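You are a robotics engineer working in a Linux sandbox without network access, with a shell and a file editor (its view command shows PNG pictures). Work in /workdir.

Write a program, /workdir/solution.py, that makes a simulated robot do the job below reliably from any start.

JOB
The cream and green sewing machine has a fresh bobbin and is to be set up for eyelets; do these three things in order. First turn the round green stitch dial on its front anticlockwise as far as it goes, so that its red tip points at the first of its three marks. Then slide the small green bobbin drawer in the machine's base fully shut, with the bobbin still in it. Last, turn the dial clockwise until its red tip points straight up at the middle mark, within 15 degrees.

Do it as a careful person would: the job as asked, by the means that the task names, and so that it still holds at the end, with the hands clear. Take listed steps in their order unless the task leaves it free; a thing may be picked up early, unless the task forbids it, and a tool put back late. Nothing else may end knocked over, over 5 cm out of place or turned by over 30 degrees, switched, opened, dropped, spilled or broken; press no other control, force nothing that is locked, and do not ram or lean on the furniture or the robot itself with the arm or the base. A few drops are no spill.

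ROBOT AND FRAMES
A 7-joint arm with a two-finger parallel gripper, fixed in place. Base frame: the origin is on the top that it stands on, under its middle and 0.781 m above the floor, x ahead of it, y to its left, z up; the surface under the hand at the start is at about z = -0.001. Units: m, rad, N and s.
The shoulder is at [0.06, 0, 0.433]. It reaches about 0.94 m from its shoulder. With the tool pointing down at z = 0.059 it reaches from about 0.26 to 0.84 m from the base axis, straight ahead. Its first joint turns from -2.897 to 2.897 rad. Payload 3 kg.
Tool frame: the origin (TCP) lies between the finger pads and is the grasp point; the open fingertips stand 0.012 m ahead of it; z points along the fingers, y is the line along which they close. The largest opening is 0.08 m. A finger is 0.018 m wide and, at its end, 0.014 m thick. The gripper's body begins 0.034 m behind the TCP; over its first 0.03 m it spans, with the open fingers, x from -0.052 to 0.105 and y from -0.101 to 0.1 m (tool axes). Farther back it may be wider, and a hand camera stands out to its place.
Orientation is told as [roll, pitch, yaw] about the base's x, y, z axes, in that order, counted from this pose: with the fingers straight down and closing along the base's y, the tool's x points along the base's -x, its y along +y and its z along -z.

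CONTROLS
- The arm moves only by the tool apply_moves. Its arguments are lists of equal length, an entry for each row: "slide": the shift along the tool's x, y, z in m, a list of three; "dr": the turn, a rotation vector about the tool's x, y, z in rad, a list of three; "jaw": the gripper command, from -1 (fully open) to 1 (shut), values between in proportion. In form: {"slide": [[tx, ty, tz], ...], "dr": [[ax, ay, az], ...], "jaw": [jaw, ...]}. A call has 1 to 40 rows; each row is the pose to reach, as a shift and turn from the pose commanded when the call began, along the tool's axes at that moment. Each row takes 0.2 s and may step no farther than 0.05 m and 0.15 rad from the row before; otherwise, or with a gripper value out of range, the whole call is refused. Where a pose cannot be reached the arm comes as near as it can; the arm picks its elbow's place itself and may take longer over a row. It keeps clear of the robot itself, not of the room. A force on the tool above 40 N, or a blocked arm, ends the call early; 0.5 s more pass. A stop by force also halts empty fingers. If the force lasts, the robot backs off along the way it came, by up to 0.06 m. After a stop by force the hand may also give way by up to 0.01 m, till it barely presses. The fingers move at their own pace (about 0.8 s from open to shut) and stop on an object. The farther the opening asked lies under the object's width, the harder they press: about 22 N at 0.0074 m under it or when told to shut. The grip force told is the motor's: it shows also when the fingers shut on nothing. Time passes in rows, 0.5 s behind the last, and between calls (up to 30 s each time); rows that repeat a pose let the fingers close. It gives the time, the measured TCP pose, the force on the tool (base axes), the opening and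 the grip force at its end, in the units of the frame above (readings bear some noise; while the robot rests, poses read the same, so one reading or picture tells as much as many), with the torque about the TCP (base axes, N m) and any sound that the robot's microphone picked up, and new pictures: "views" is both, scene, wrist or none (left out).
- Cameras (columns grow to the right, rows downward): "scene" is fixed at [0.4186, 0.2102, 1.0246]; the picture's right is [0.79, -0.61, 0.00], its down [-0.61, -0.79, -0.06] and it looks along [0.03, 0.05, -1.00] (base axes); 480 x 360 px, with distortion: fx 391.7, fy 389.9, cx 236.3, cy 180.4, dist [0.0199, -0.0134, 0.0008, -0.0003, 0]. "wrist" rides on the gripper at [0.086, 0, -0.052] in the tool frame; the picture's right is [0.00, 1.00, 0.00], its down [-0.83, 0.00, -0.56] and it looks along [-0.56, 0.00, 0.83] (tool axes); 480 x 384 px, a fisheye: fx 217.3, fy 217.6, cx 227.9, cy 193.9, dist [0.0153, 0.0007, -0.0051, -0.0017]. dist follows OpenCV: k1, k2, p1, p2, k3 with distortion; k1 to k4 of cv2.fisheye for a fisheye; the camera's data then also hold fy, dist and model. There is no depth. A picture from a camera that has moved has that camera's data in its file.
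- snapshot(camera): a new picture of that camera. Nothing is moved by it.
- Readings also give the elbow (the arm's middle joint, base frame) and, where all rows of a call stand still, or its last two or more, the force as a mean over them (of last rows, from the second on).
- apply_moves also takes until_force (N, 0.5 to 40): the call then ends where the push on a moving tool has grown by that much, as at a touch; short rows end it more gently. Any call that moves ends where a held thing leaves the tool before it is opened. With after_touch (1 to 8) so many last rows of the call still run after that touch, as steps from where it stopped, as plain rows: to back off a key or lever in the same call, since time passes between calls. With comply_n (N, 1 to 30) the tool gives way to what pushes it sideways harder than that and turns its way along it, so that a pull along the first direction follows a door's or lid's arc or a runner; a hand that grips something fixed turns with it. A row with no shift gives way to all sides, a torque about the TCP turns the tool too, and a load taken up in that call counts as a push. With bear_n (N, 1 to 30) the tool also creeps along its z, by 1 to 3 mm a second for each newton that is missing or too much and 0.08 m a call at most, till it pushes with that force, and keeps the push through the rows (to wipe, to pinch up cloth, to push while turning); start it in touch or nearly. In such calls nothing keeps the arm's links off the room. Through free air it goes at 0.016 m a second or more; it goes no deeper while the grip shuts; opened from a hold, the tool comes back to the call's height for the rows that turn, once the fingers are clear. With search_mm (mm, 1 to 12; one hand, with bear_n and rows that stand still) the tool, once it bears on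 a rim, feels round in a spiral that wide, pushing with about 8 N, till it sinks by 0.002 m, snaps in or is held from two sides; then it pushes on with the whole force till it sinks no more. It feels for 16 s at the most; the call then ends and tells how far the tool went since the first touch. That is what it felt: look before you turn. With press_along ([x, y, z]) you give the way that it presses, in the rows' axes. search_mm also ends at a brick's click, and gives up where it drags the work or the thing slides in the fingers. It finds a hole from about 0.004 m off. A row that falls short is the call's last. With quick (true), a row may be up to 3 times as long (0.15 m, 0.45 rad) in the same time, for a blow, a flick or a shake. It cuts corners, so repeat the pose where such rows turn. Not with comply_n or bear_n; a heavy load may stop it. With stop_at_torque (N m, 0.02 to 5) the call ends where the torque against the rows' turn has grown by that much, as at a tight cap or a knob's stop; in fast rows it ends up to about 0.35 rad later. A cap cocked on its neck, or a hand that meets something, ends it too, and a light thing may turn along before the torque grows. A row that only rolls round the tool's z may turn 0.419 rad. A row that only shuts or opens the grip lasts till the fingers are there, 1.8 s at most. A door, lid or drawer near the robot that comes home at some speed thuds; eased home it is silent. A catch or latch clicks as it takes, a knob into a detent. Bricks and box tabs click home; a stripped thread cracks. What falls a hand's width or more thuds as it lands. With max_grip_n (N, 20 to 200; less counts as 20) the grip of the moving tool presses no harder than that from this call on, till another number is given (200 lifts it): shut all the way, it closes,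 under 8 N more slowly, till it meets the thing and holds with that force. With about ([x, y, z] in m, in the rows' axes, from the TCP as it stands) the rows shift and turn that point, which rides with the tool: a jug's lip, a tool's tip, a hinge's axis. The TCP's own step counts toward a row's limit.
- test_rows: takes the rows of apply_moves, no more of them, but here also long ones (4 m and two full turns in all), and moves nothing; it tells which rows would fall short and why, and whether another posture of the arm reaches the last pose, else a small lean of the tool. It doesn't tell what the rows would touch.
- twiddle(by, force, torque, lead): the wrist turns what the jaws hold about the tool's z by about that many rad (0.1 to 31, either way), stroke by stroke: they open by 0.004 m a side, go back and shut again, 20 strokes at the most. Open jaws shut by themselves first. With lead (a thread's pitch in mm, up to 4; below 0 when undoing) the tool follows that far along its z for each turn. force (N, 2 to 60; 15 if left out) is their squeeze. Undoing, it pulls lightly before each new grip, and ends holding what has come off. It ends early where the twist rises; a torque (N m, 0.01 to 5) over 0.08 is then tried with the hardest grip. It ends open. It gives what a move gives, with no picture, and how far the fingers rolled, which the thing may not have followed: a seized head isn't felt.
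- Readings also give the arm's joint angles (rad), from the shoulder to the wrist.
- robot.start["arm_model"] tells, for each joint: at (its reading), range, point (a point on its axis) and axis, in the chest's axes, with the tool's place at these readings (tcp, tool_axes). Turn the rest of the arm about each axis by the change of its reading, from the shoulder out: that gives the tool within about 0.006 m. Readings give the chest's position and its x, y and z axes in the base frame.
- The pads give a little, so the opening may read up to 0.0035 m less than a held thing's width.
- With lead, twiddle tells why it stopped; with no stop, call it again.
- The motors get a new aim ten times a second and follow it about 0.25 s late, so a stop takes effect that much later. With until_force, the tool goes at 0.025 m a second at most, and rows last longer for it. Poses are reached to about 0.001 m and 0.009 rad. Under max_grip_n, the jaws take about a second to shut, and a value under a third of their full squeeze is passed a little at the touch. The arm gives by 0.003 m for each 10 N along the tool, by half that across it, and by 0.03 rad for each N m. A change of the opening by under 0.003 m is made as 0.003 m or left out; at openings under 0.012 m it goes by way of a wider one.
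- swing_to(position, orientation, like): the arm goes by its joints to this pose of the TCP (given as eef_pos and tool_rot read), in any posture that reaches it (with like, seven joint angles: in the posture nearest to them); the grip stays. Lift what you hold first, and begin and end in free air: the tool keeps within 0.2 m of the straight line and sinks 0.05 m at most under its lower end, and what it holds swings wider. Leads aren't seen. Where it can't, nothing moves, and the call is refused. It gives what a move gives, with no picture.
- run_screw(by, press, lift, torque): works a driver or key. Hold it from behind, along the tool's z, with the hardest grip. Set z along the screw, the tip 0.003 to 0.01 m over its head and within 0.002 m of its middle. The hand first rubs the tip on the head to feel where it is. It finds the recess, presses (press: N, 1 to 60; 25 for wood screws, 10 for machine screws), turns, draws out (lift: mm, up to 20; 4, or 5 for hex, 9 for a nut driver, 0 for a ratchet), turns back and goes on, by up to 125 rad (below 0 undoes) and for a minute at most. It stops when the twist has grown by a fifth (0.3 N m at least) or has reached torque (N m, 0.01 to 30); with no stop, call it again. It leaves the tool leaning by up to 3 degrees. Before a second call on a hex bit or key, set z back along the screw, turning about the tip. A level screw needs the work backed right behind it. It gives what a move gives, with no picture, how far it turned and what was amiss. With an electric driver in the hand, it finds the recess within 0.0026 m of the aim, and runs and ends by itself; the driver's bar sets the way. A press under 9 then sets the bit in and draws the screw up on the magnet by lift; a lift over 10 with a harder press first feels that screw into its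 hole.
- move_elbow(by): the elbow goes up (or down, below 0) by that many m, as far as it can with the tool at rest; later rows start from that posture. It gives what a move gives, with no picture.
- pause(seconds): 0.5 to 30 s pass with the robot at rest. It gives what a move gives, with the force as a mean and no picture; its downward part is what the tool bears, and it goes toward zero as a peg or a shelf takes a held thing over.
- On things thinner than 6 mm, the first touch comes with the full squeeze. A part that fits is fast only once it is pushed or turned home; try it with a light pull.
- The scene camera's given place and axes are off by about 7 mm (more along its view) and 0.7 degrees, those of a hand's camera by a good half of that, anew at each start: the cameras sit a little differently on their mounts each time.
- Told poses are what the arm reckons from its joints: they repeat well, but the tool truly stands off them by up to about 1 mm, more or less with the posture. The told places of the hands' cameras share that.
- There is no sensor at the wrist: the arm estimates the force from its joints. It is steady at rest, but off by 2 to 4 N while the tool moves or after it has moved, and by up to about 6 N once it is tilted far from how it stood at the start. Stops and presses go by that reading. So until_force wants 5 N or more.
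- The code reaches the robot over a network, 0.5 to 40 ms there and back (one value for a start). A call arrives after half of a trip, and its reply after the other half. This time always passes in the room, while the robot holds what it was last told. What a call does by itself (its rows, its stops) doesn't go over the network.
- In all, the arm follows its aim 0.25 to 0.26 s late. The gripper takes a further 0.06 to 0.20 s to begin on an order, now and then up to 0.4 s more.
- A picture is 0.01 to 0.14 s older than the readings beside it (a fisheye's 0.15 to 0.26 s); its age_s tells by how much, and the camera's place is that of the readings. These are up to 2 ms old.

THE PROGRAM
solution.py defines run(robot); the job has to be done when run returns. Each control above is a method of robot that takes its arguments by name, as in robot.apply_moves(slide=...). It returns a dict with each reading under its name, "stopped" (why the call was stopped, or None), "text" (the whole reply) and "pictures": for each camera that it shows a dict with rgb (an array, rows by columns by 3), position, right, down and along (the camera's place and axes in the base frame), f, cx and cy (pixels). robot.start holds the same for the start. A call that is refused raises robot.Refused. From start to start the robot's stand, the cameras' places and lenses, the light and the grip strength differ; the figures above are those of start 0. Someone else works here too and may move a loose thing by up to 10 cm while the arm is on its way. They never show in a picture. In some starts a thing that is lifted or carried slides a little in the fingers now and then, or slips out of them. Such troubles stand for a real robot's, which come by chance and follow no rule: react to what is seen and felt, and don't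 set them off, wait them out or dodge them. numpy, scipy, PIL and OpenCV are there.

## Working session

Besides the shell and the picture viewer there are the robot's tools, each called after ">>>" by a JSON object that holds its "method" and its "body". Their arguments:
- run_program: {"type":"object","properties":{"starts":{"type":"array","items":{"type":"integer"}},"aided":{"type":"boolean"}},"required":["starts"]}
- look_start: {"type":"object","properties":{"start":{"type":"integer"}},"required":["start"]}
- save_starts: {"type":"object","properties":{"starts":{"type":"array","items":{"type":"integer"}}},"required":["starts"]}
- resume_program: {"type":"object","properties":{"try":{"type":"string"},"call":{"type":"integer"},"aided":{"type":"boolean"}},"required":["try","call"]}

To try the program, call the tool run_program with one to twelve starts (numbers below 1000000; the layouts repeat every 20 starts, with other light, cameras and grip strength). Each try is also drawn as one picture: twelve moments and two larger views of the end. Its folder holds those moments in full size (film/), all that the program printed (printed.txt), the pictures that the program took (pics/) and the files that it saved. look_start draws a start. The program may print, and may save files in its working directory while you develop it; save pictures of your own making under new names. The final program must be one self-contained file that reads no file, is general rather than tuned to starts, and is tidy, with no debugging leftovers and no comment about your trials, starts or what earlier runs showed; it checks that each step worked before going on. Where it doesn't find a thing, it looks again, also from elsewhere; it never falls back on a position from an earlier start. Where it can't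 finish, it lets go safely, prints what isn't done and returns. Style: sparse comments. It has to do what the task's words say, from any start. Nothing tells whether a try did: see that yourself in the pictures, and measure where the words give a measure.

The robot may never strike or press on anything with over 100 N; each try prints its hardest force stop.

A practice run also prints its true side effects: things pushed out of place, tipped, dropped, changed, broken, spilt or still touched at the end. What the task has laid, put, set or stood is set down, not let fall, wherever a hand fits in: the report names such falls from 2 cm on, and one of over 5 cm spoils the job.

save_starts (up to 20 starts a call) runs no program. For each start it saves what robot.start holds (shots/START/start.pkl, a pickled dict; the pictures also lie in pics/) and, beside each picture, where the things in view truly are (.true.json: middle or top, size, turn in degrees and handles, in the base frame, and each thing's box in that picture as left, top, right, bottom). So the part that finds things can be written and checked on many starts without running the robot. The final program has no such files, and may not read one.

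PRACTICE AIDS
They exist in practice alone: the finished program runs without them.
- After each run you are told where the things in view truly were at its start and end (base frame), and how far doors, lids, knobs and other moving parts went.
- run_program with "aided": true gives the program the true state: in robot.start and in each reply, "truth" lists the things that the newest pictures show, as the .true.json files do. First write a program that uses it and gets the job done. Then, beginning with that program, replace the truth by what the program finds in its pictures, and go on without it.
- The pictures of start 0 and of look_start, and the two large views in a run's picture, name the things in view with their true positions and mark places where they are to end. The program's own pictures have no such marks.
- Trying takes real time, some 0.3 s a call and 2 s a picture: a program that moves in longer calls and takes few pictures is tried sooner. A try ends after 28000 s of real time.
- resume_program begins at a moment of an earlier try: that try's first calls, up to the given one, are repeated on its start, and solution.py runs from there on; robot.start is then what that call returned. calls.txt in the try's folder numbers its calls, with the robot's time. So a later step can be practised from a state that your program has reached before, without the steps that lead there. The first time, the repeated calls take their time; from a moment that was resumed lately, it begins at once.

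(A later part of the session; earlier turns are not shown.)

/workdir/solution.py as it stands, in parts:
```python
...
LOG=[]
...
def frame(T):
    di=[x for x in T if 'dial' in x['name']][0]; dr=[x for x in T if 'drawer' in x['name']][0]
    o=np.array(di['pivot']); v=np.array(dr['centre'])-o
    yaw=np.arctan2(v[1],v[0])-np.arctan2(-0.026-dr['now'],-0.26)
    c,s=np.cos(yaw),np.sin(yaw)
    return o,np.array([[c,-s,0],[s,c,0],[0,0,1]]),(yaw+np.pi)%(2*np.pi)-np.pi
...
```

View /workdir/pics/m.png

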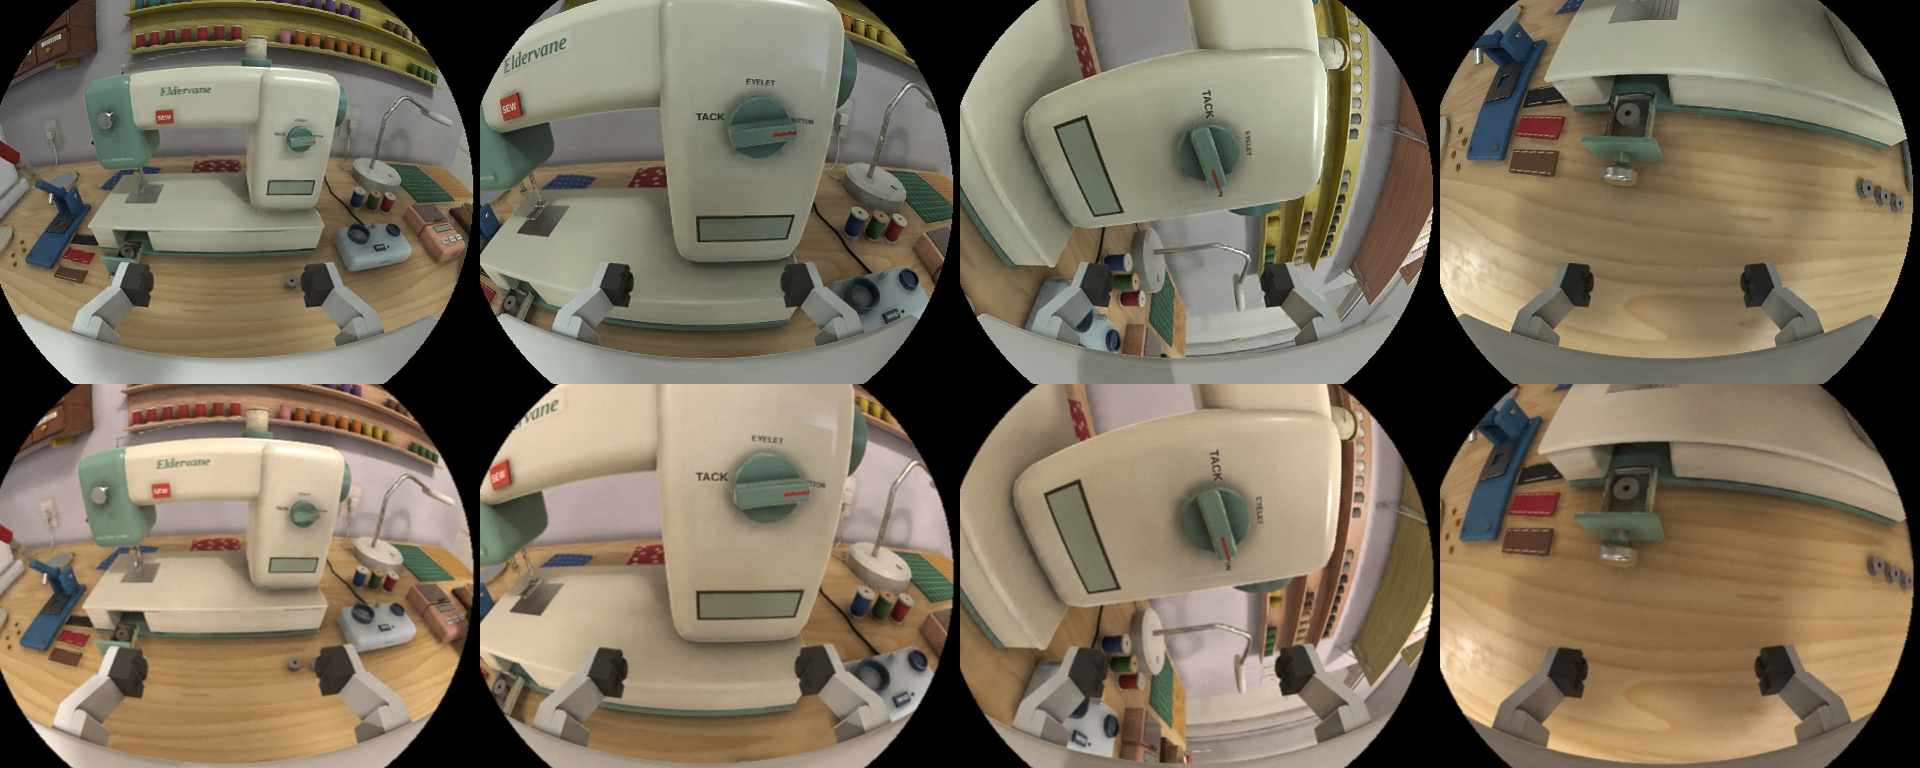

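```bash
cd /workdir; cat > main.py <<'E'
"""Sets the sewing machine up for eyelets: dial to its first mark, drawer shut, dial to the middle mark."""
import itertools

import cv2
import numpy as np
from scipy.optimize import least_squares
from scipy.spatial.transform import Rotation

# Machine frame: origin on the dial's axis, x to the right as seen from the front,
# y into the machine, z up. Dial angles are in degrees, clockwise from straight up.
DIAL_HEIGHT = 0.196
BAR_FRONT = -0.021
BAR_GRIP = -0.0245
TIP_RADIUS = 0.010
FIRST_MARK = -80
DISPLAY = np.array([0, -0.0005, -0.0805])
DISPLAY_HALF = np.array([0.0366, 0, 0.0124])
START_KEY = np.array([-0.18, 0.007, 0.028])
DRAWER_PLATE = np.array([-0.26, -0.035, -0.164])
PLATE_HALF = np.array([0.03, 0.002, 0.02])
DRAWER_KNOB = np.array([-0.26, -0.0605, -0.162])
DRAWER_TRAVEL = 0.06
BOBBIN_TOP = np.array([-0.26, 0, -0.159])

# Surface patches: colour, weight, x span, y span, z span.
TOP_PATCHES = [
    ("cream", 2, (-0.225, -0.09), (0.02, 0.10), (0.085, 0.085)),
    ("cream", 2, (-0.025, 0.05), (0.012, 0.105), (0.085, 0.085)),
    ("cream", 1, (-0.21, 0.05), (-0.028, -0.015), (-0.135, -0.135)),
    ("green", 3, (-0.295, -0.237), (0.022, 0.095), (0.085, 0.085)),
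    ("green", 1, (0.066, 0.08), (0.04, 0.08), (0.07, 0.07)),
    ("other", 1, (-0.20, 0.05), (-0.07, -0.05), (-0.2, -0.2)),
    ("other", 1, (-0.22, 0.05), (0.13, 0.15), (0.08, 0.08)),
]
FRONT_PATCHES = [
    ("cream", 1, (-0.16, 0.04), (0.005, 0.005), (0.03, 0.075)),
    ("cream", 1, (-0.222, -0.2), (0.008, 0.008), (0.025, 0.075)),
    ("cream", 1, (-0.045, 0.045), (0, 0), (-0.06, -0.028)),
    ("cream", 1, (-0.32, 0.05), (-0.028, -0.01), (-0.135, -0.135)),
    ("green", 1, (-0.294, -0.232), (0.008, 0.008), (-0.035, 0.005)),
    ("green", 1, (-0.29, -0.232), (0.012, 0.012), (0.058, 0.08)),
    ("green", 2, (-0.012, 0.012), (-0.01, -0.01), (-0.012, 0.012)),
    ("green", 1, (-0.2, 0.04), (-0.033, -0.033), (-0.19, -0.19)),
    ("red", 1, (-0.188, -0.172), (0.006, 0.006), (0.022, 0.034)),
]
# Log ratios red/green and blue/green of the green paint, relative to the cream paint.
GREEN = np.array([-0.25, -0.01])

GRAIN = 0.0004
POSE_DOUBT = np.array([0.03, 0.03, 0.02, 0.1, 0.02])
MOUNT_DOUBT = np.array([0.003, 0.003, 0.007, 0.007, 0.007, 0.007])

JAW_OPEN, JAW_AJAR, JAW_SHUT = -1.0, 0.3, 1.0


def turn_about(axes, degrees):
    return Rotation.from_euler(axes, degrees, degrees=True).as_matrix()


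def facing(roll=0, pitch=0, yaw=0):
    """Tool axes in the machine frame: fingers toward the front panel, camera on top."""
    return turn_about("yxz", [roll, -pitch, yaw]) @ np.array([[0, 1, 0], [0, 0, 1], [1, 0, 0]])


# The drawer is pushed with the far fingertip of the open hand, which keeps
# the gripper's body clear of both the table and the machine.
PUSH_AXES = turn_about("yz", [5, 6]) @ facing(pitch=48)
PUSH_TIP = PUSH_AXES @ [0.009, -0.047, 0.012]


def dial_view(roll):
    axes = facing(roll)
    return [0, -0.085, -0.02] - 0.04 * axes[:, 0], axes


ABOVE_FRONT = ([0.05, -0.25, 0.21], facing(pitch=90, yaw=-60))
OVERVIEW = ([-0.1, -0.22, 0], facing())
DRAWER_VIEW = ([-0.21, -0.185, -0.1], PUSH_AXES)
# Rolled and tilted views tell the camera's mounting error apart from the machine's place.
SURVEY_VIEWS = [
    ([-0.05, -0.15, -0.02], facing(pitch=42)),
    ([0.02, -0.09, -0.015], facing(roll=-80, yaw=30)),
    ([-0.07, -0.1, -0.05], facing()),
    dial_view(80),
]


class Setback(Exception):
    """Something was not seen or felt as expected."""


def to_base(pose, points):
    """Machine points in the base frame. A pose is x, y, z, yaw, scale; poses may be stacked."""
    x, y, z = np.moveaxis(np.asarray(points) * pose[..., 4:], -1, 0)
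    c, s = np.cos(pose[..., 3]), np.sin(pose[..., 3])
    return pose[..., :3] + np.stack([c * x - s * y, s * x + c * y, z], -1)


def project(picture, points, mount):
    """Pixels of base-frame points; mount is the camera's shift and turn from its told place."""
    axes = np.array([picture["right"], picture["down"], picture["along"]]).T
    local = ((points - picture["position"]) @ axes - mount[:3]) @ Rotation.from_rotvec(mount[3:]).as_matrix()
    x, y, z = np.moveaxis(local, -1, 0)
    k = picture.get("dist", np.zeros(5))
    if picture.get("model") == "fisheye":
        r = np.hypot(x, y) + 1e-12
        t = np.minimum(np.arctan2(r, z), 1.5)
        gain = t * np.polyval([k[3], k[2], k[1], k[0], 1], t * t) / r
        u, v = x * gain, y * gain
    else:
        x, y = np.clip([x, y] / np.maximum(z, 1e-3), -1.2, 1.2)
        r2 = x * x + y * y
        gain = np.polyval([k[4], k[1], k[0], 1], r2)
        u = x * gain + 2 * k[2] * x * y + k[3] * (r2 + 2 * x * x)
        v = y * gain + 2 * k[3] * x * y + k[2] * (r2 + 2 * y * y)
    fx, fy = picture["f"], picture.get("fy", picture["f"])
    return np.stack([fx * u + picture["cx"], fy * v + picture["cy"]], -1)


def log_colour(picture, blur):
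    return np.log(cv2.GaussianBlur(np.asarray(picture["rgb"], np.float32), (0, 0), blur) + 6)


class ColourMatch:
    """Scores machine poses from 0 to 1 by how well a picture shows the patches' colours."""

    def __init__(self, picture, patches):
        self.picture = picture
        colour = log_colour(picture, 1.0)
        self.chroma = colour[..., [0, 2]] - colour[..., [1]]
        points, kinds, weights = [], [], []
        for kind, weight, *spans in patches:
            grid = list(itertools.product(*[np.unique(np.linspace(*span, 5)) for span in spans]))
            points += grid
            kinds += [kind] * len(grid)
            weights += [weight / len(grid)] * len(grid)
        self.points, self.kinds = np.array(points), np.array(kinds)
        self.weights = np.array(weights) / sum(weights)

    def score(self, poses):
        if len(poses) > 2000:
            return np.concatenate([self.score(poses[i:i + 2000]) for i in range(0, len(poses), 2000)])
        pixels = np.rint(project(self.picture, to_base(poses[:, None], self.points), np.zeros(6))).astype(int)
        inside = np.clip(pixels, 0, np.array(self.chroma.shape[1::-1]) - 1)
        chroma = self.chroma[inside[..., 1], inside[..., 0]]
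        paint = np.median(chroma[:, self.kinds == "cream"], axis=1, keepdims=True)
        chroma = chroma - np.clip(paint, [-0.12, -0.35], [0.3, 0.08])
        cream = np.exp(-(chroma ** 2).sum(-1) / 0.11 ** 2)
        green = np.exp(-((chroma - GREEN) ** 2).sum(-1) / 0.14 ** 2)
        fits = {"cream": cream, "green": green, "other": 1 - np.maximum(cream, green),
                "red": np.clip(chroma[..., 0] / 0.4, 0, 1)}
        fit = sum(value * (self.kinds == kind) for kind, value in fits.items())
        return np.where((inside == pixels).all(-1), fit, 0.35) @ self.weights

    def search(self, centre, reach, swing, step):
        """The best pose within reach (m) and swing (rad) of centre, and its score."""
        def around(pose, shifts, turns):
            return pose + np.array(list(itertools.product(shifts, shifts, [0], turns, [0])))

        def polish(pose):
            for size in step * np.array([0.5, 0.35, 0.2, 0.1]):
                poses = around(pose, size * np.arange(-2, 3), 6 * size * np.arange(-2, 3))
                scores = self.score(poses)
                pose = poses[scores.argmax()]
            return pose, scores.max()

        grid = around(centre, np.arange(-reach, reach + step / 2, step), np.arange(-swing, swing + step, 6 * step))
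        return max(map(polish, grid[np.argsort(-self.score(grid))[:20]]), key=lambda found: found[1])


def plane(half_width, half_height):
    nx, nz = round(half_width / GRAIN), round(half_height / GRAIN)
    x, z = np.meshgrid(GRAIN * np.arange(-nx, nx + 1), GRAIN * np.arange(-nz, nz + 1))
    return np.stack([x, 0 * x, z], -1)


def filled(depth):
    return np.clip(0.5 + depth / 0.001, 0, 1).astype(np.float32)


def box(points, half_width, half_height):
    return filled(np.minimum(half_width - abs(points[..., 0]), half_height - abs(points[..., 2])))


def display_pattern(points):
    w, _, h = DISPLAY_HALF
    return 0.65 * box(points, w - 0.001, h - 0.001) - box(points, w + 0.001, h + 0.001)


def tip_place(angle):
    return turn_about("y", angle) @ [0, BAR_FRONT, TIP_RADIUS]


class CloseUp:
    """Finds parts of the machine in a wrist picture, near where a pose expects them."""

    def __init__(self, picture, pose, mount):
        self.picture, self.pose, self.mount = picture, pose, mount
        colour = log_colour(picture, 0.7)
        self.light = np.exp(colour.mean(-1))
        self.red = colour[..., 0] - colour[..., 1]

    def pixels(self, points):
        return project(self.picture, to_base(self.pose, points), self.mount)

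    def sample(self, channel, grid):
        pixels = self.pixels(grid).astype(np.float32)
        return cv2.remap(channel, pixels, None, cv2.INTER_CUBIC, borderMode=cv2.BORDER_REPLICATE)

    def match(self, channel, place, pattern, reach, blur=GRAIN, tilt=0):
        """Where a pattern lies in its plane through place, and the correlation there."""
        lie = turn_about("x", tilt)
        half = (np.array(pattern.shape[::-1]) - 1) / 2 * GRAIN
        flat = self.sample(channel, place + plane(*(half + reach)) @ lie.T)
        flat, pattern = (cv2.GaussianBlur(image, (0, 0), blur / GRAIN) for image in (flat, pattern))
        scores = cv2.matchTemplate(flat, pattern, cv2.TM_CCOEFF_NORMED)
        scores = cv2.resize(scores, None, fx=5, fy=5, interpolation=cv2.INTER_CUBIC)
        _, score, _, peak = cv2.minMaxLoc(scores)
        x, z = (peak - (np.array(scores.shape[::-1]) - 1) / 2) * GRAIN / 5
        return place + lie @ [x, 0, z], score

    def tip(self):
        """The dial's angle and the place of its red tip, or None."""
        panel = float(np.median(self.sample(self.red, DISPLAY / 2 + plane(0.03, 0.01))))
        red = self.red - panel
        red = np.maximum(red, 0.2 * red)
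        window = plane(0.011, 0.011)

        def attempt(angle):
            pattern = box(window @ turn_about("y", angle), 0.0012, 0.007)
            return (angle, *self.match(red, tip_place(angle), pattern, 0.006))

        angle = 0
        for offsets in (range(-100, 101, 10), range(-7, 8)):
            angle, place, score = max([attempt(angle + offset) for offset in offsets], key=lambda found: found[2])
        return (angle, place) if score > 0.7 else None

    def marks(self, reach, with_tip):
        """Pairs of expected and seen places: the display's corners, the red key and the red tip."""
        found = [(START_KEY, *self.match(self.red, START_KEY, box(plane(0.017, 0.013), 0.011, 0.009), reach))]
        middle, score = self.match(self.light, DISPLAY, display_pattern(plane(0.045, 0.021)), reach, blur=0.002)
        if score > 0.55:
            for signs in itertools.product((-1, 1), (0,), (-1, 1)):
                corner = DISPLAY_HALF * signs
                pattern = display_pattern(corner + plane(0.008, 0.008))
                found.append((DISPLAY + corner, *self.match(self.light, middle + corner, pattern, 0.007)))
        marks = [(point, place) for point, place, score in found if score > 0.7]
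        tip = with_tip and self.tip()
        return marks + [(tip_place(tip[0]), tip[1])] if tip else marks

    def drawer(self):
        """Sideways offset and opening of the drawer's green plate, or None."""
        w, t, h = PLATE_HALF
        sides, openings = np.meshgrid(np.arange(-0.02, 0.0201, 0.0005), np.arange(-0.015, 0.09, 0.0005))
        middles = DRAWER_PLATE + np.stack([sides, -openings, 0 * sides], -1)

        def contrast(start, end, outward):
            steps = [self.sample(self.red, middles + point + outward) - self.sample(self.red, middles + point - outward)
                     for point in np.linspace(start, end, 16)]
            return np.clip(steps, -0.3, 0.3).mean(0)

        edges = np.array([contrast([-w, 0, -h / 2], [-w, 0, h], [-0.002, 0, 0]),
                          contrast([w, 0, -h / 2], [w, 0, h], [0.002, 0, 0]),
                          contrast([-w, t, h], [w, t, h], [0, 0.002, 0.002])])
        scores = edges.mean(0) * (edges.min(0) > 0.06)
        if scores.max() < 0.1:
            return None
        # The empty slot behind an open drawer is green too, so the foremost outline counts.
        scores *= openings > openings[scores >= 0.1].max() - 0.012
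        best = scores.argmax()
        return sides.flat[best], openings.flat[best]

    def shows_bobbin(self, opening):
        radius = np.linalg.norm(plane(0.007, 0.007), axis=-1)
        _, score = self.match(self.light, BOBBIN_TOP - [0, opening, 0], filled(radius - 0.0025), 0.008, tilt=90)
        return score > 0.6


def adjust(pictures, pose, mount):
    """Fits the machine's pose and the camera's mounting error to the marks in wrist pictures."""
    prior, state = np.r_[pose, np.zeros(6)], np.r_[pose, mount]
    doubt = np.r_[POSE_DOUBT, MOUNT_DOUBT]

    def misses(state):
        return np.ravel([project(picture, to_base(state[:5], point), state[5:]) - pixel
                         for picture, point, pixel in seen])

    for reach, fine in ((0.024, False), (0.012, False), (0.008, True)):
        seen = []
        for picture in pictures:
            view = CloseUp(picture, state[:5], state[5:])
            near = np.linalg.norm(picture["position"] - state[:3]) < 0.22
            seen += [(picture, point, view.pixels(place)) for point, place in view.marks(reach, fine and near)]
        if len(seen) < 3.5 * len(pictures):
            raise Setback("the machine's front was not recognised")
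        state = least_squares(lambda s: np.r_[misses(s) / 0.5, (s - prior) / doubt], state,
                              x_scale=doubt, loss="soft_l1", f_scale=2).x
    if np.percentile(abs(misses(state)), 90) > 2:
        raise Setback("the pictures disagree on where the machine is")
    return state[:5], state[5:]


class Arm:
    """Straight moves to base-frame poses. Rows count from the commanded pose, which is tracked here."""

    def __init__(self, robot):
        self.robot, self.jaw = robot, JAW_OPEN
        self.read(robot.start)
        self.aim, self.aim_axes = self.position, self.axes

    def read(self, reply):
        self.position = np.array(reply["eef_pos"])
        self.axes = Rotation.from_euler("xyz", reply["tool_rot"]).as_matrix() @ np.diag([-1, 1, -1])
        self.width = reply["grip_width"]

    def move(self, position, axes, step=0.03, turn=0.12, rest=0, trust=0.0, **options):
        """Returns why the move was stopped, or None. trust pulls the tracked pose toward the measured one."""
        while True:
            shift = self.aim_axes.T @ (position - self.aim)
            twist = Rotation.from_matrix(self.aim_axes.T @ axes).as_rotvec()
            count = int(max(np.linalg.norm(shift) / step, np.linalg.norm(twist) / turn)) + 1
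            parts = np.minimum(np.arange(1, count + rest + 1) / count, 1)[:40, None]
            reply = self.robot.apply_moves(slide=(parts * shift).tolist(), dr=(parts * twist).tolist(),
                                           jaw=[self.jaw] * len(parts), **options)
            self.read(reply)
            if reply["stopped"]:
                self.aim, self.aim_axes = self.position, self.axes
                return reply["stopped"]
            aim = self.aim + self.aim_axes @ (parts[-1] * shift)
            aim_axes = self.aim_axes @ Rotation.from_rotvec(parts[-1] * twist).as_matrix()
            lag = Rotation.from_matrix(aim_axes.T @ self.axes).as_rotvec()
            self.aim = aim + trust * (self.position - aim)
            self.aim_axes = aim_axes @ Rotation.from_rotvec(trust * lag).as_matrix()
            if count + rest <= 40:
                return None

    def travel(self, position, axes, **options):
        stopped = self.move(position, axes, trust=0.3, **options)
        if stopped or np.linalg.norm(self.position - position) > 0.01:
            self.aim, self.aim_axes = self.position, self.axes
            raise Setback(f"the hand did not get where it was sent ({stopped or 'fell short'})")

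    def set_jaw(self, jaw):
        self.jaw = jaw
        self.move(self.aim, self.aim_axes, max_grip_n=30)

    def picture(self, camera):
        return self.robot.snapshot(camera=camera)["pictures"][camera]


class Job:
    def __init__(self, robot):
        self.arm = Arm(robot)
        self.pose, self.mount = None, np.zeros(6)
        self.in_front = self.located = False
        self.push_force = 10

    def heading(self):
        return turn_about("z", np.degrees(self.pose[3]))

    def placed(self, point, axes):
        return to_base(self.pose, point), self.heading() @ axes

    def hand(self):
        """The TCP's place in the machine frame, and the hand's roll as a dial angle."""
        up = self.heading().T @ self.arm.axes[:, 0]
        place = self.heading().T @ (self.arm.position - self.pose[:3]) / self.pose[4]
        return place, np.degrees(np.arctan2(up[0], up[2]))

    def look(self, point, axes):
        self.arm.jaw = JAW_OPEN
        self.arm.travel(*self.placed(point, axes), rest=2)
        return self.arm.picture("wrist")

    def close_up(self, point, axes):
        return CloseUp(self.look(point, axes), self.pose, self.mount)

    def spot_from_above(self):
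        """Rough pose of the machine; the hand swings aside and looks too while it is not clearly seen."""
        arm = self.arm
        bearing, axes = np.degrees(np.arctan2(arm.position[1], arm.position[0])), arm.axes
        anywhere = np.array([0.2, 0, DIAL_HEIGHT, 0, 1])
        for swing in (None, 0, 35, -35):
            cameras = ["scene"]
            if swing is not None:
                arm.travel(np.r_[arm.aim[:2], 0.48], arm.aim_axes)
                arm.travel(turn_about("z", bearing + swing) @ [0.42, 0, 0.48], turn_about("z", swing) @ axes, rest=2)
                cameras.append("wrist")
            for camera in cameras:
                pose, score = ColourMatch(arm.picture(camera), TOP_PATCHES).search(anywhere, 0.81, np.pi, 0.03)
                if score > 0.64:
                    return pose
        raise Setback("the sewing machine was not found")

    def spot_from_front(self):
        picture = self.look(*OVERVIEW)
        pose, score = ColourMatch(picture, FRONT_PATCHES).search(self.pose, 0.135, 0.54, 0.015)
        return (picture, pose) if score > 0.62 else None

    def locate(self):
        arm = self.arm
        found = self.in_front and self.spot_from_front()
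        if not found:
            if self.in_front:
                arm.travel(*self.placed(*ABOVE_FRONT))
                self.in_front = False
            self.pose = self.spot_from_above()
            position, axes = self.placed(*ABOVE_FRONT)
            if arm.position[2] < position[2]:
                arm.travel(np.r_[arm.aim[:2], position[2]], arm.aim_axes)
            arm.travel(position, axes)
            self.in_front = True
            found = self.spot_from_front()
        if not found:
            raise Setback("the machine's front was not found")
        overview, pose = found
        self.pose, _ = adjust([overview], pose, self.mount)
        pictures = [overview] + [self.look(*view) for view in SURVEY_VIEWS]
        self.pose, self.mount = adjust(pictures, self.pose, self.mount)
        self.located = True

    def read_dial(self, roll):
        """The dial's angle, from a picture that also confirms the machine's place."""
        view = self.close_up(*dial_view(roll))
        offsets = [np.linalg.norm(place - point) for point, place in view.marks(0.008, False)]
        if len(offsets) < 3 or np.median(offsets) > 0.0025:
            raise Setback("the machine is no longer where it was seen")
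        tip = view.tip()
        if tip is None:
            raise Setback("the dial's red tip was not seen")
        return tip[0]

    def grip_dial(self, angle):
        """Takes the dial by its bar and returns the TCP's place on the dial's axis."""
        arm, axes, grip = self.arm, facing(angle), np.array([0, BAR_GRIP, 0])
        arm.jaw = JAW_AJAR
        arm.travel(*self.placed(grip - [0, 0.03, 0], axes), step=0.015, rest=1)
        if arm.move(*self.placed(grip, axes), step=0.004, until_force=8):
            grip[1] = self.hand()[0][1] - 0.002
            if grip[1] < BAR_GRIP - 0.005:
                raise Setback("the fingers met something in front of the dial")
            arm.move(*self.placed(grip, axes))
        arm.set_jaw(JAW_SHUT)
        if not 0.006 < arm.width < 0.014:
            raise Setback("the fingers did not close on the dial's bar")
        return grip

    def let_go(self):
        """Eases the grip and draws the hand straight back from the machine."""
        if self.arm.jaw == JAW_SHUT:
            self.arm.set_jaw(JAW_AJAR)
        if self.in_front:
            self.arm.move(self.arm.aim + self.heading() @ [0, -0.04, 0], self.arm.aim_axes, step=0.015)

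    def dial_to_first_mark(self):
        arm = self.arm
        angle = self.read_dial(self.hand()[1])
        grip = self.grip_dial(angle)
        bar = arm.width
        stopped = arm.move(*self.placed(grip, facing(min(angle, FIRST_MARK + 10))), turn=0.1, stop_at_torque=1.0)
        if not stopped:
            stopped = arm.move(*self.placed(grip, facing(FIRST_MARK - 9)), turn=0.02, stop_at_torque=0.5)
        # At the stop either the torque rises or the bar pries the light grip apart.
        at_stop = stopped or arm.width > bar + 0.0008
        self.let_go()
        angle = self.read_dial(FIRST_MARK / 2)
        if not at_stop or angle > FIRST_MARK + 3:
            raise Setback(f"the dial's stop was not reached; it stands at {angle} degrees")

    def read_drawer(self):
        view = self.close_up(*DRAWER_VIEW)
        found = view.drawer()
        if found is None or abs(found[0]) > 0.008 or not -0.008 < found[1] < DRAWER_TRAVEL + 0.01:
            raise Setback("the drawer was not seen in its place")
        return view, *found

    def shut_drawer(self):
        arm = self.arm
        view, side, opening = self.read_drawer()
        if opening > 0.045 and not view.shows_bobbin(opening):
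            print("The bobbin could not be made out in the drawer.")

        def pushing(gap):
            return self.placed(DRAWER_KNOB + [side, -gap, 0] - PUSH_TIP / self.pose[4], PUSH_AXES)

        arm.travel(*pushing(opening + 0.018), step=0.015)
        arm.move(*pushing(0.005), step=0.004, until_force=self.push_force + 6)
        pressed = arm.move(*pushing(-0.013), step=0.0005, until_force=self.push_force)
        gap = DRAWER_KNOB[1] - PUSH_TIP[1] - self.hand()[0][1]
        self.let_go()
        _, _, opening = self.read_drawer()
        if not pressed or gap > 0.006 or opening > 0.004:
            self.push_force = min(self.push_force + 6, 26)
            raise Setback("the drawer did not go home")

    def dial_to_middle_mark(self):
        angle = self.read_dial(FIRST_MARK / 2)
        if abs(angle) > 5:
            grip = self.grip_dial(angle)
            self.arm.move(*self.placed(grip, facing()), turn=0.08, stop_at_torque=1.0)
            self.let_go()
            angle = self.read_dial(0)
        if abs(angle) > 7:
            raise Setback(f"the dial stands {angle} degrees off the middle mark")

    def withdraw(self):
        self.arm.travel(*self.placed(*OVERVIEW))


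def run(robot):
    job = Job(robot)
    steps = [
        (job.dial_to_first_mark, "turn the dial to its first mark"),
        (job.shut_drawer, "shut the bobbin drawer"),
        (job.dial_to_middle_mark, "turn the dial to its middle mark"),
        (job.withdraw, "move the hand clear"),
    ]
    for index, (step, _) in enumerate(steps):
        for _ in range(5):
            try:
                if not job.located:
                    job.locate()
                step()
                break
            except (Setback, robot.Refused) as reason:
                print(f"Setback: {reason}")
                job.located = False
                job.let_go()
        else:
            print("Not done: " + "; ".join(name for _, name in steps[index:]))
            return
    print("Done: the drawer is shut and the dial points at the middle mark.")
E
cat > dev.py <<'E'


import pickle
_run=run; LOG=[]; PICS=[]; J=[]
np.set_printoptions(precision=2,suppress=True,linewidth=250)
def _frame(T):
    di=[x for x in T if 'dial' in x['name']][0]; dr=[x for x in T if 'drawer' in x['name']][0]
    o=np.array(di['pivot']); v=np.array(dr['centre'])-o
    yaw=np.arctan2(v[1],v[0])-np.arctan2(-0.026-dr['now'],-0.26)
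    return o,turn_about('z',np.degrees(yaw)),yaw
def _wrap(cls,name,fmt):
    f=getattr(cls,name)
    def g(s,*a,**k):
        r=f(s,*a,**k); LOG.append(name+' '+fmt(s,r)); return r
    setattr(cls,name,g)
class Spy:
    def __init__(s,r): s.r=r; s.start=r.start; s.Refused=r.Refused; s.o,s.M,s.yaw=_frame(r.start['truth'])
    def apply_moves(s,**k):
        r=s.r.apply_moves(**k); M=s.M
        LOG.append(' '.join(map(str,('  mv',r['t'],1e3*M.T@(r['eef_pos']-s.o),(M.T@r['ft_force']).round(1),(M.T@r['moment']),r['grip_width'],r['grip_force'],r.get('heard'),np.array(r['joint angles']),(r['stopped'] or '')[:60]))))
        return r
    def snapshot(s,camera):
        r=s.r.snapshot(camera=camera); j=J[0]; PICS.append((camera,r,j.pose,j.mount,j.located)); return r
def run(robot):
    sp=Spy(robot)
    _wrap(Job,'__init__',lambda s,r:str(J.append(s)))
    _wrap(ColourMatch,'search',lambda s,r:f'{r[1]:.2f} {1e3*sp.M.T@(r[0][:3]-sp.o)}')
    _wrap(Job,'locate',lambda s,r:f'{1e3*sp.M.T@(s.pose[:3]-sp.o)} {np.degrees((s.pose[3]-sp.yaw+np.pi)%(2*np.pi)-np.pi):.2f} {s.pose[4]:.3f} {1e3*s.mount}')
    _wrap(Job,'read_dial',lambda s,r:str(r))
    _wrap(CloseUp,'drawer',lambda s,r:str(r and 1e3*np.array(r)))
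    try: _run(sp)
    finally:
        pickle.dump((robot.start,PICS),open('log.pkl','wb')); open('log.txt','w').write('\n'.join(LOG)+'\n')
E
cat main.py dev.py > solution.py; python -c "import solution"
```

```text
(no output)
```

>>> {"method": "run_program", "body": {"starts": [6,4,17,21], "aided": true}}

```text
start 6: the program ran to its end; ended at 79 s after 42 calls; force stops 0; side effects: none; picture: runs/006_start6/film.png
truly, at the start (base frame, m): sewing machine stitch dial middle [0.519, -0.261, 0.197], turned to 160.0 degrees (shut 0.0, open 160.0); bobbin case drawer middle [0.784, -0.204, 0.031], slid to 0.06 (shut 0.0, open 0.06); thread spool middle [0.568, -0.333, 0.31], turned -167.0 degrees; hand wheel middle [0.443, -0.323, 0.237], turned to -0.0 degrees (shut 0.0, open 360.0); sewing machine start key middle [0.697, -0.291, 0.225], slid to -0.0 (shut 0.0, open 0.002)
truly, at the end (base frame, m): sewing machine stitch dial middle [0.519, -0.261, 0.197], turned to 80.1 degrees (shut 0.0, open 160.0); bobbin case drawer middle [0.779, -0.264, 0.031], slid to 0.0 (shut 0.0, open 0.06); sewing machine start key middle [0.697, -0.291, 0.225], slid to -0.0 (shut 0.0, open 0.002); empty bobbin middle [0.526, -0.176, 0.003], turned -5.0 degrees; empty bobbin middle [0.491, -0.167, 0.003], turned -5.0 degrees; empty bobbin middle [0.457, -0.159, 0.003], turned -5.0 degrees; sewing machine middle [0.654, -0.335, 0.147], turned 175.0 degrees; thread spool middle [0.568, -0.333, 0.31], turned -167.0 degrees; needle bar middle [0.773, -0.344, 0.139], slid to -0.0 (shut 0.0, open 0.024); hand wheel middle [0.443, -0.323, 0.237], turned to 0.0 degrees (shut 0.0, open 360.0); bobbin winder start key middle [0.358, -0.186, 0.038],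 slid to -0.0 (shut 0.0, open 0.002); presser foot lifter middle [0.808, -0.363, 0.147], slid to 0.0 (shut 0.0, open 0.014); leather tab middle [0.909, -0.205, -0.001], turned -6.0 degrees; bobbin winder middle [0.342, -0.21, 0.023], turned 175.0 degrees; leather tab middle [0.91, -0.25, -0.001], turned -10.0 degrees; winder spindle middle [0.296, -0.218, 0.04], turned to 0.0 degrees (shut 0.0, open 360.0)
truly, parts that move: sewing machine stitch dial turns from 0 (shut) to 160 (open) degrees: 160 at the start, -0 to 160 on the way, 80.1 at the end; bobbin case drawer slides from 0 (shut) to 60 (open) mm: 60 at the start, -0 to 60 on the way, 0 at the end; hand wheel turns from 0 (shut) to 360 (open) degrees: -0 at the start, -0 to -0 on the way, 0 at the end; sewing machine start key slides from 0 (shut) to 2 (open) mm: -0 at the start, -0 to -0 on the way, -0 at the end; bobbin winder start key slides from 0 (shut) to 2 (open) mm: -0 at the start, -0 to -0 on the way, -0 at the end; sewing machine power switch turns from 0 (shut) to 50 (open) degrees: -0 at the start, -0 to -0 on the way, -0 at the end; presser foot lifter slides from 0 (shut) to 14 (open) mm: 0.2 at the start, 0 to 0.2 on the way, 0 at the end; winder spindle turns from 0 (shut) to 360 (open) degrees: 0 at the start, 0 to 0 on the way, 0 at the end
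Done: the drawer is shut and the dial points at the middle mark.

start 4: the program ran to its end; ended at 84 s after 43 calls; force stops 0; side effects: none; picture: runs/006_start4/film.png
truly, at the start (base frame, m): sewing machine stitch dial middle [0.567, 0.208, 0.194], turned to 160.0 degrees (shut 0.0, open 160.0); bobbin case drawer middle [0.704, 0.442, 0.028], slid to 0.06 (shut 0.0, open 0.06); hand wheel middle [0.561, 0.11, 0.234], turned to -0.0 degrees (shut 0.0, open 360.0); thread spool middle [0.654, 0.196, 0.307], turned -119.0 degrees; thread spool middle [0.644, -0.238, 0.375], turned 120.0 degrees; thread spool middle [0.61, -0.269, 0.375], turned 85.0 degrees; thread spool middle [0.485, -0.021, 0.017], turned -32.0 degrees; bobbin winder plug middle [0.681, -0.238, 0.124], turned -137.0 degrees; thread spool middle [0.446, -0.041, 0.017], turned -111.0 degrees; pincushion middle [0.653, -0.031, 0.017], turned 43.0 degrees; sewing machine plug middle [0.784, -0.142, 0.124], turned -137.0 degrees; bobbin winder cord middle [0.578, -0.093, 0.008]; sewing machine power switch middle [0.539, 0.137, 0.03], turned to -0.0 degrees (shut 0.0, open 50.0); winder spindle middle [0.385, 0.073, 0.037], turned to 0.0 degrees (shut 0.0, open 360.0); thread spool middle [0.407, -0.061, 0.017], turned 80.0 degrees; sewing machine middle [0.713, 0.258, 0.145], turned -137.0 degrees
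truly, at the end (base frame, m): sewing machine stitch dial middle [0.567, 0.208, 0.194], turned to 80.0 degrees (shut 0.0, open 160.0); bobbin case drawer middle [0.745, 0.398, 0.028], slid to 0.0 (shut 0.0, open 0.06); sewing machine start key middle [0.71, 0.319, 0.222], slid to -0.0 (shut 0.0, open 0.002); empty bobbin middle [0.509, 0.27, 0.0], turned 43.0 degrees; empty bobbin middle [0.479, 0.251, 0.0], turned 43.0 degrees; empty bobbin middle [0.45, 0.231, 0.0], turned 43.0 degrees; sewing machine middle [0.713, 0.258, 0.145], turned -137.0 degrees; thread spool middle [0.654, 0.196, 0.307], turned -119.0 degrees; needle bar middle [0.8, 0.339, 0.136], slid to -0.0 (shut 0.0, open 0.024); hand wheel middle [0.561, 0.11, 0.234], turned to 0.0 degrees (shut 0.0, open 360.0); bobbin winder start key middle [0.403, 0.14, 0.036], slid to -0.0 (shut 0.0, open 0.002); presser foot lifter middle [0.838, 0.353, 0.144], slid to 0.0 (shut 0.0, open 0.014); leather tab middle [0.79, 0.534, -0.004], turned 41.0 degrees; bobbin winder middle [0.41, 0.113, 0.02], turned -137.0 degrees; leather tab middle [0.823, 0.504, -0.004], turned 38.0 degrees; winder spindle middle [0.385, 0.073, 0.037], turned to 0.0 degrees (shut 0.0, open 360.0)
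truly, parts that move: sewing machine stitch dial turns from 0 (shut) to 160 (open) degrees: 160 at the start, -0 to 160 on the way, 80 at the end; bobbin case drawer slides from 0 (shut) to 60 (open) mm: 60 at the start, -0 to 60 on the way, 0 at the end; hand wheel turns from 0 (shut) to 360 (open) degrees: -0 at the start, -0 to -0 on the way, 0 at the end; sewing machine power switch turns from 0 (shut) to 50 (open) degrees: -0 at the start, -0 to -0 on the way, -0 at the end; winder spindle turns from 0 (shut) to 360 (open) degrees: 0 at the start, 0 to 0 on the way, 0 at the end; sewing machine start key slides from 0 (shut) to 2 (open) mm: -0 at the start, -0 to -0 on the way, -0 at the end; bobbin winder start key slides from 0 (shut) to 2 (open) mm: -0 at the start, -0 to -0 on the way, -0 at the end; needle bar slides from 0 (shut) to 24 (open) mm: 0.2 at the start, 0 to 0.2 on the way, -0 at the end
Done: the drawer is shut and the dial points at the middle mark.

start 17: the program ran to its end; ended at 80 s after 42 calls; force stops 0; side effects: none; picture: runs/006_start17/film.png
truly, at the start (base frame, m): sewing machine stitch dial middle [0.496, 0.251, 0.195], turned to 160.0 degrees (shut 0.0, open 160.0); bobbin case drawer middle [0.601, 0.5, 0.029], slid to 0.0554 (shut 0.0, open 0.06); hand wheel middle [0.506, 0.153, 0.235], turned to -0.0 degrees (shut 0.0, open 360.0); thread spool middle [0.584, 0.252, 0.308], turned -111.0 degrees; thread spool middle [0.698, -0.107, 0.376], turned -41.0 degrees; thread spool middle [0.725, -0.071, 0.376], turned 148.0 degrees; thread spool middle [0.64, -0.179, 0.376], turned 129.0 degrees; thread spool middle [0.751, -0.035, 0.376], turned 29.0 degrees; thread spool middle [0.611, -0.215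, 0.376], turned 94.0 degrees; thread spool middle [0.584, -0.25, 0.376], turned -140.0 degrees; thread spool middle [0.557, -0.284, 0.376], turned 94.0 degrees; thread spool middle [0.527, -0.318, 0.376], turned 132.0 degrees; sewing machine middle [0.634, 0.322, 0.145], turned -128.0 degrees; thread spool middle [0.45, 0.012, 0.018], turned -24.0 degrees; sewing machine start key middle [0.621, 0.382, 0.223], slid to -0.0 (shut 0.0, open 0.002); sewing machine power switch middle [0.48, 0.177, 0.031], turned to -0.0 degrees (shut 0.0, open 50.0)
truly, at the end (base frame, m): sewing machine stitch dial middle [0.496, 0.251, 0.195], turned to 80.0 degrees (shut 0.0, open 160.0); bobbin case drawer middle [0.644, 0.466, 0.029], slid to 0.0 (shut 0.0, open 0.06); sewing machine start key middle [0.621, 0.382, 0.223], slid to -0.0 (shut 0.0, open 0.002); empty bobbin middle [0.43, 0.304, 0.0], turned 52.0 degrees; empty bobbin middle [0.404, 0.28, 0.0], turned 52.0 degrees; empty bobbin middle [0.377, 0.256, 0.0], turned 52.0 degrees; sewing machine middle [0.634, 0.322, 0.145], turned -128.0 degrees; thread spool middle [0.584, 0.252, 0.308], turned -111.0 degrees; needle bar middle [0.708, 0.415, 0.137], slid to -0.0 (shut 0.0, open 0.024); hand wheel middle [0.506, 0.153, 0.235], turned to -0.0 degrees (shut 0.0, open 360.0); bobbin winder start key middle [0.345, 0.159, 0.036], slid to -0.0 (shut 0.0, open 0.002); presser foot lifter middle [0.742, 0.435, 0.145], slid to 0.0 (shut 0.0, open 0.014); leather tab middle [0.668, 0.607, -0.003], turned 50.0 degrees; bobbin winder middle [0.356, 0.133, 0.021], turned -128.0 degrees; leather tab middle [0.705, 0.582, -0.003], turned 46.0 degrees; winder spindle middle [0.337, 0.09, 0.038], turned to 0.0 degrees (shut 0.0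, open 360.0)
truly, parts that move: sewing machine stitch dial turns from 0 (shut) to 160 (open) degrees: 160 at the start, -0 to 160 on the way, 80 at the end; bobbin case drawer slides from 0 (shut) to 60 (open) mm: 55.4 at the start, -0 to 55.4 on the way, 0 at the end; hand wheel turns from 0 (shut) to 360 (open) degrees: -0 at the start, -0 to -0 on the way, -0 at the end; sewing machine start key slides from 0 (shut) to 2 (open) mm: -0 at the start, -0 to -0 on the way, -0 at the end; sewing machine power switch turns from 0 (shut) to 50 (open) degrees: -0 at the start, -0 to -0 on the way, -0 at the end; bobbin winder start key slides from 0 (shut) to 2 (open) mm: -0 at the start, -0 to -0 on the way, -0 at the end; winder spindle turns from 0 (shut) to 360 (open) degrees: 0 at the start, 0 to 0 on the way, 0 at the end; needle bar slides from 0 (shut) to 24 (open) mm: 0.2 at the start, 0 to 0.2 on the way, -0 at the end
Done: the drawer is shut and the dial points at the middle mark.

start 21: the program ran to its end; ended at 80 s after 42 calls; force stops 0; side effects: none; picture: runs/006_start21/film.png
truly, at the start (base frame, m): sewing machine stitch dial middle [0.211, 0.572, 0.197], turned to 160.0 degrees (shut 0.0, open 160.0); bobbin case drawer middle [0.116, 0.825, 0.031], slid to 0.0556 (shut 0.0, open 0.06); thread spool middle [0.619, 0.268, 0.378], turned -97.0 degrees; thread spool middle [0.623, 0.225, 0.378], turned 137.0 degrees; thread spool middle [0.614, 0.312, 0.378], turned 137.0 degrees; thread spool middle [0.625, 0.18, 0.378], turned 176.0 degrees; thread spool middle [0.611, 0.358, 0.378], turned 172.0 degrees; hand wheel middle [0.285, 0.508, 0.237], turned to -0.0 degrees (shut 0.0, open 360.0); thread spool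 middle [0.608, 0.402, 0.378], turned 178.0 degrees; thread spool middle [0.603, 0.45, 0.378], turned 2.0 degrees; thread spool middle [0.637, 0.044, 0.378], turned 100.0 degrees; magnifier lamp middle [0.494, 0.127, 0.138], turned 5.0 degrees; tape cover middle [0.262, 0.175, 0.039], turned to -0.0 degrees (shut 0.0, open 100.0); thread spool middle [0.325, 0.281, 0.02], turned 132.0 degrees; thread spool middle [0.333, 0.324, 0.02], turned -59.0 degrees; winder spindle middle [0.206, 0.346, 0.04], turned to 0.0 degrees (shut 0.0, open 360.0)
truly, at the end (base frame, m): sewing machine stitch dial middle [0.212, 0.572, 0.197], turned to 80.2 degrees (shut 0.0, open 160.0); bobbin case drawer middle [0.171, 0.83, 0.031], slid to 0.0 (shut 0.0, open 0.06); sewing machine start key middle [0.212, 0.753, 0.225], slid to -0.0 (shut 0.0, open 0.002); empty bobbin middle [0.127, 0.565, 0.003], turned 95.0 degrees; empty bobbin middle [0.124, 0.53, 0.003], turned 95.0 degrees; empty bobbin middle [0.121, 0.494, 0.003], turned 95.0 degrees; sewing machine middle [0.262, 0.718, 0.148], turned -85.0 degrees; thread spool middle [0.275, 0.633, 0.31], turned -68.0 degrees; needle bar middle [0.252, 0.837, 0.139], slid to -0.0 (shut 0.0, open 0.024); hand wheel middle [0.285, 0.508, 0.237], turned to 0.0 degrees (shut 0.0, open 360.0); sewing machine power switch middle [0.25, 0.507, 0.033], turned to -0.0 degrees (shut 0.0, open 50.0); bobbin winder start key middle [0.164, 0.402, 0.039], slid to -0.0 (shut 0.0, open 0.002); presser foot lifter middle [0.264, 0.875, 0.147], slid to 0.0 (shut 0.0, open 0.014); leather tab middle [0.092, 0.949, -0.001], turned 93.0 degrees; bobbin winder middle [0.19, 0.39, 0.023], turned -85.0 degrees; leather tab middle [0.137, 0.956, -0.001],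 turned 90.0 degrees
truly, parts that move: sewing machine stitch dial turns from 0 (shut) to 160 (open) degrees: 160 at the start, -0 to 160 on the way, 80.2 at the end; bobbin case drawer slides from 0 (shut) to 60 (open) mm: 55.6 at the start, -0 to 55.6 on the way, 0 at the end; hand wheel turns from 0 (shut) to 360 (open) degrees: -0 at the start, -0 to -0 on the way, 0 at the end; tape cover turns from 0 (shut) to 100 (open) degrees: -0 at the start, -0 to -0 on the way, -0 at the end; winder spindle turns from 0 (shut) to 360 (open) degrees: 0 at the start, 0 to 0 on the way, 0 at the end; sewing machine start key slides from 0 (shut) to 2 (open) mm: -0 at the start, -0 to -0 on the way, -0 at the end; bobbin winder start key slides from 0 (shut) to 2 (open) mm: -0 at the start, -0 to -0 on the way, -0 at the end; sewing machine power switch turns from 0 (shut) to 50 (open) degrees: -0 at the start, -0 to -0 on the way, -0 at the end
Done: the drawer is shut and the dial points at the middle mark.
```

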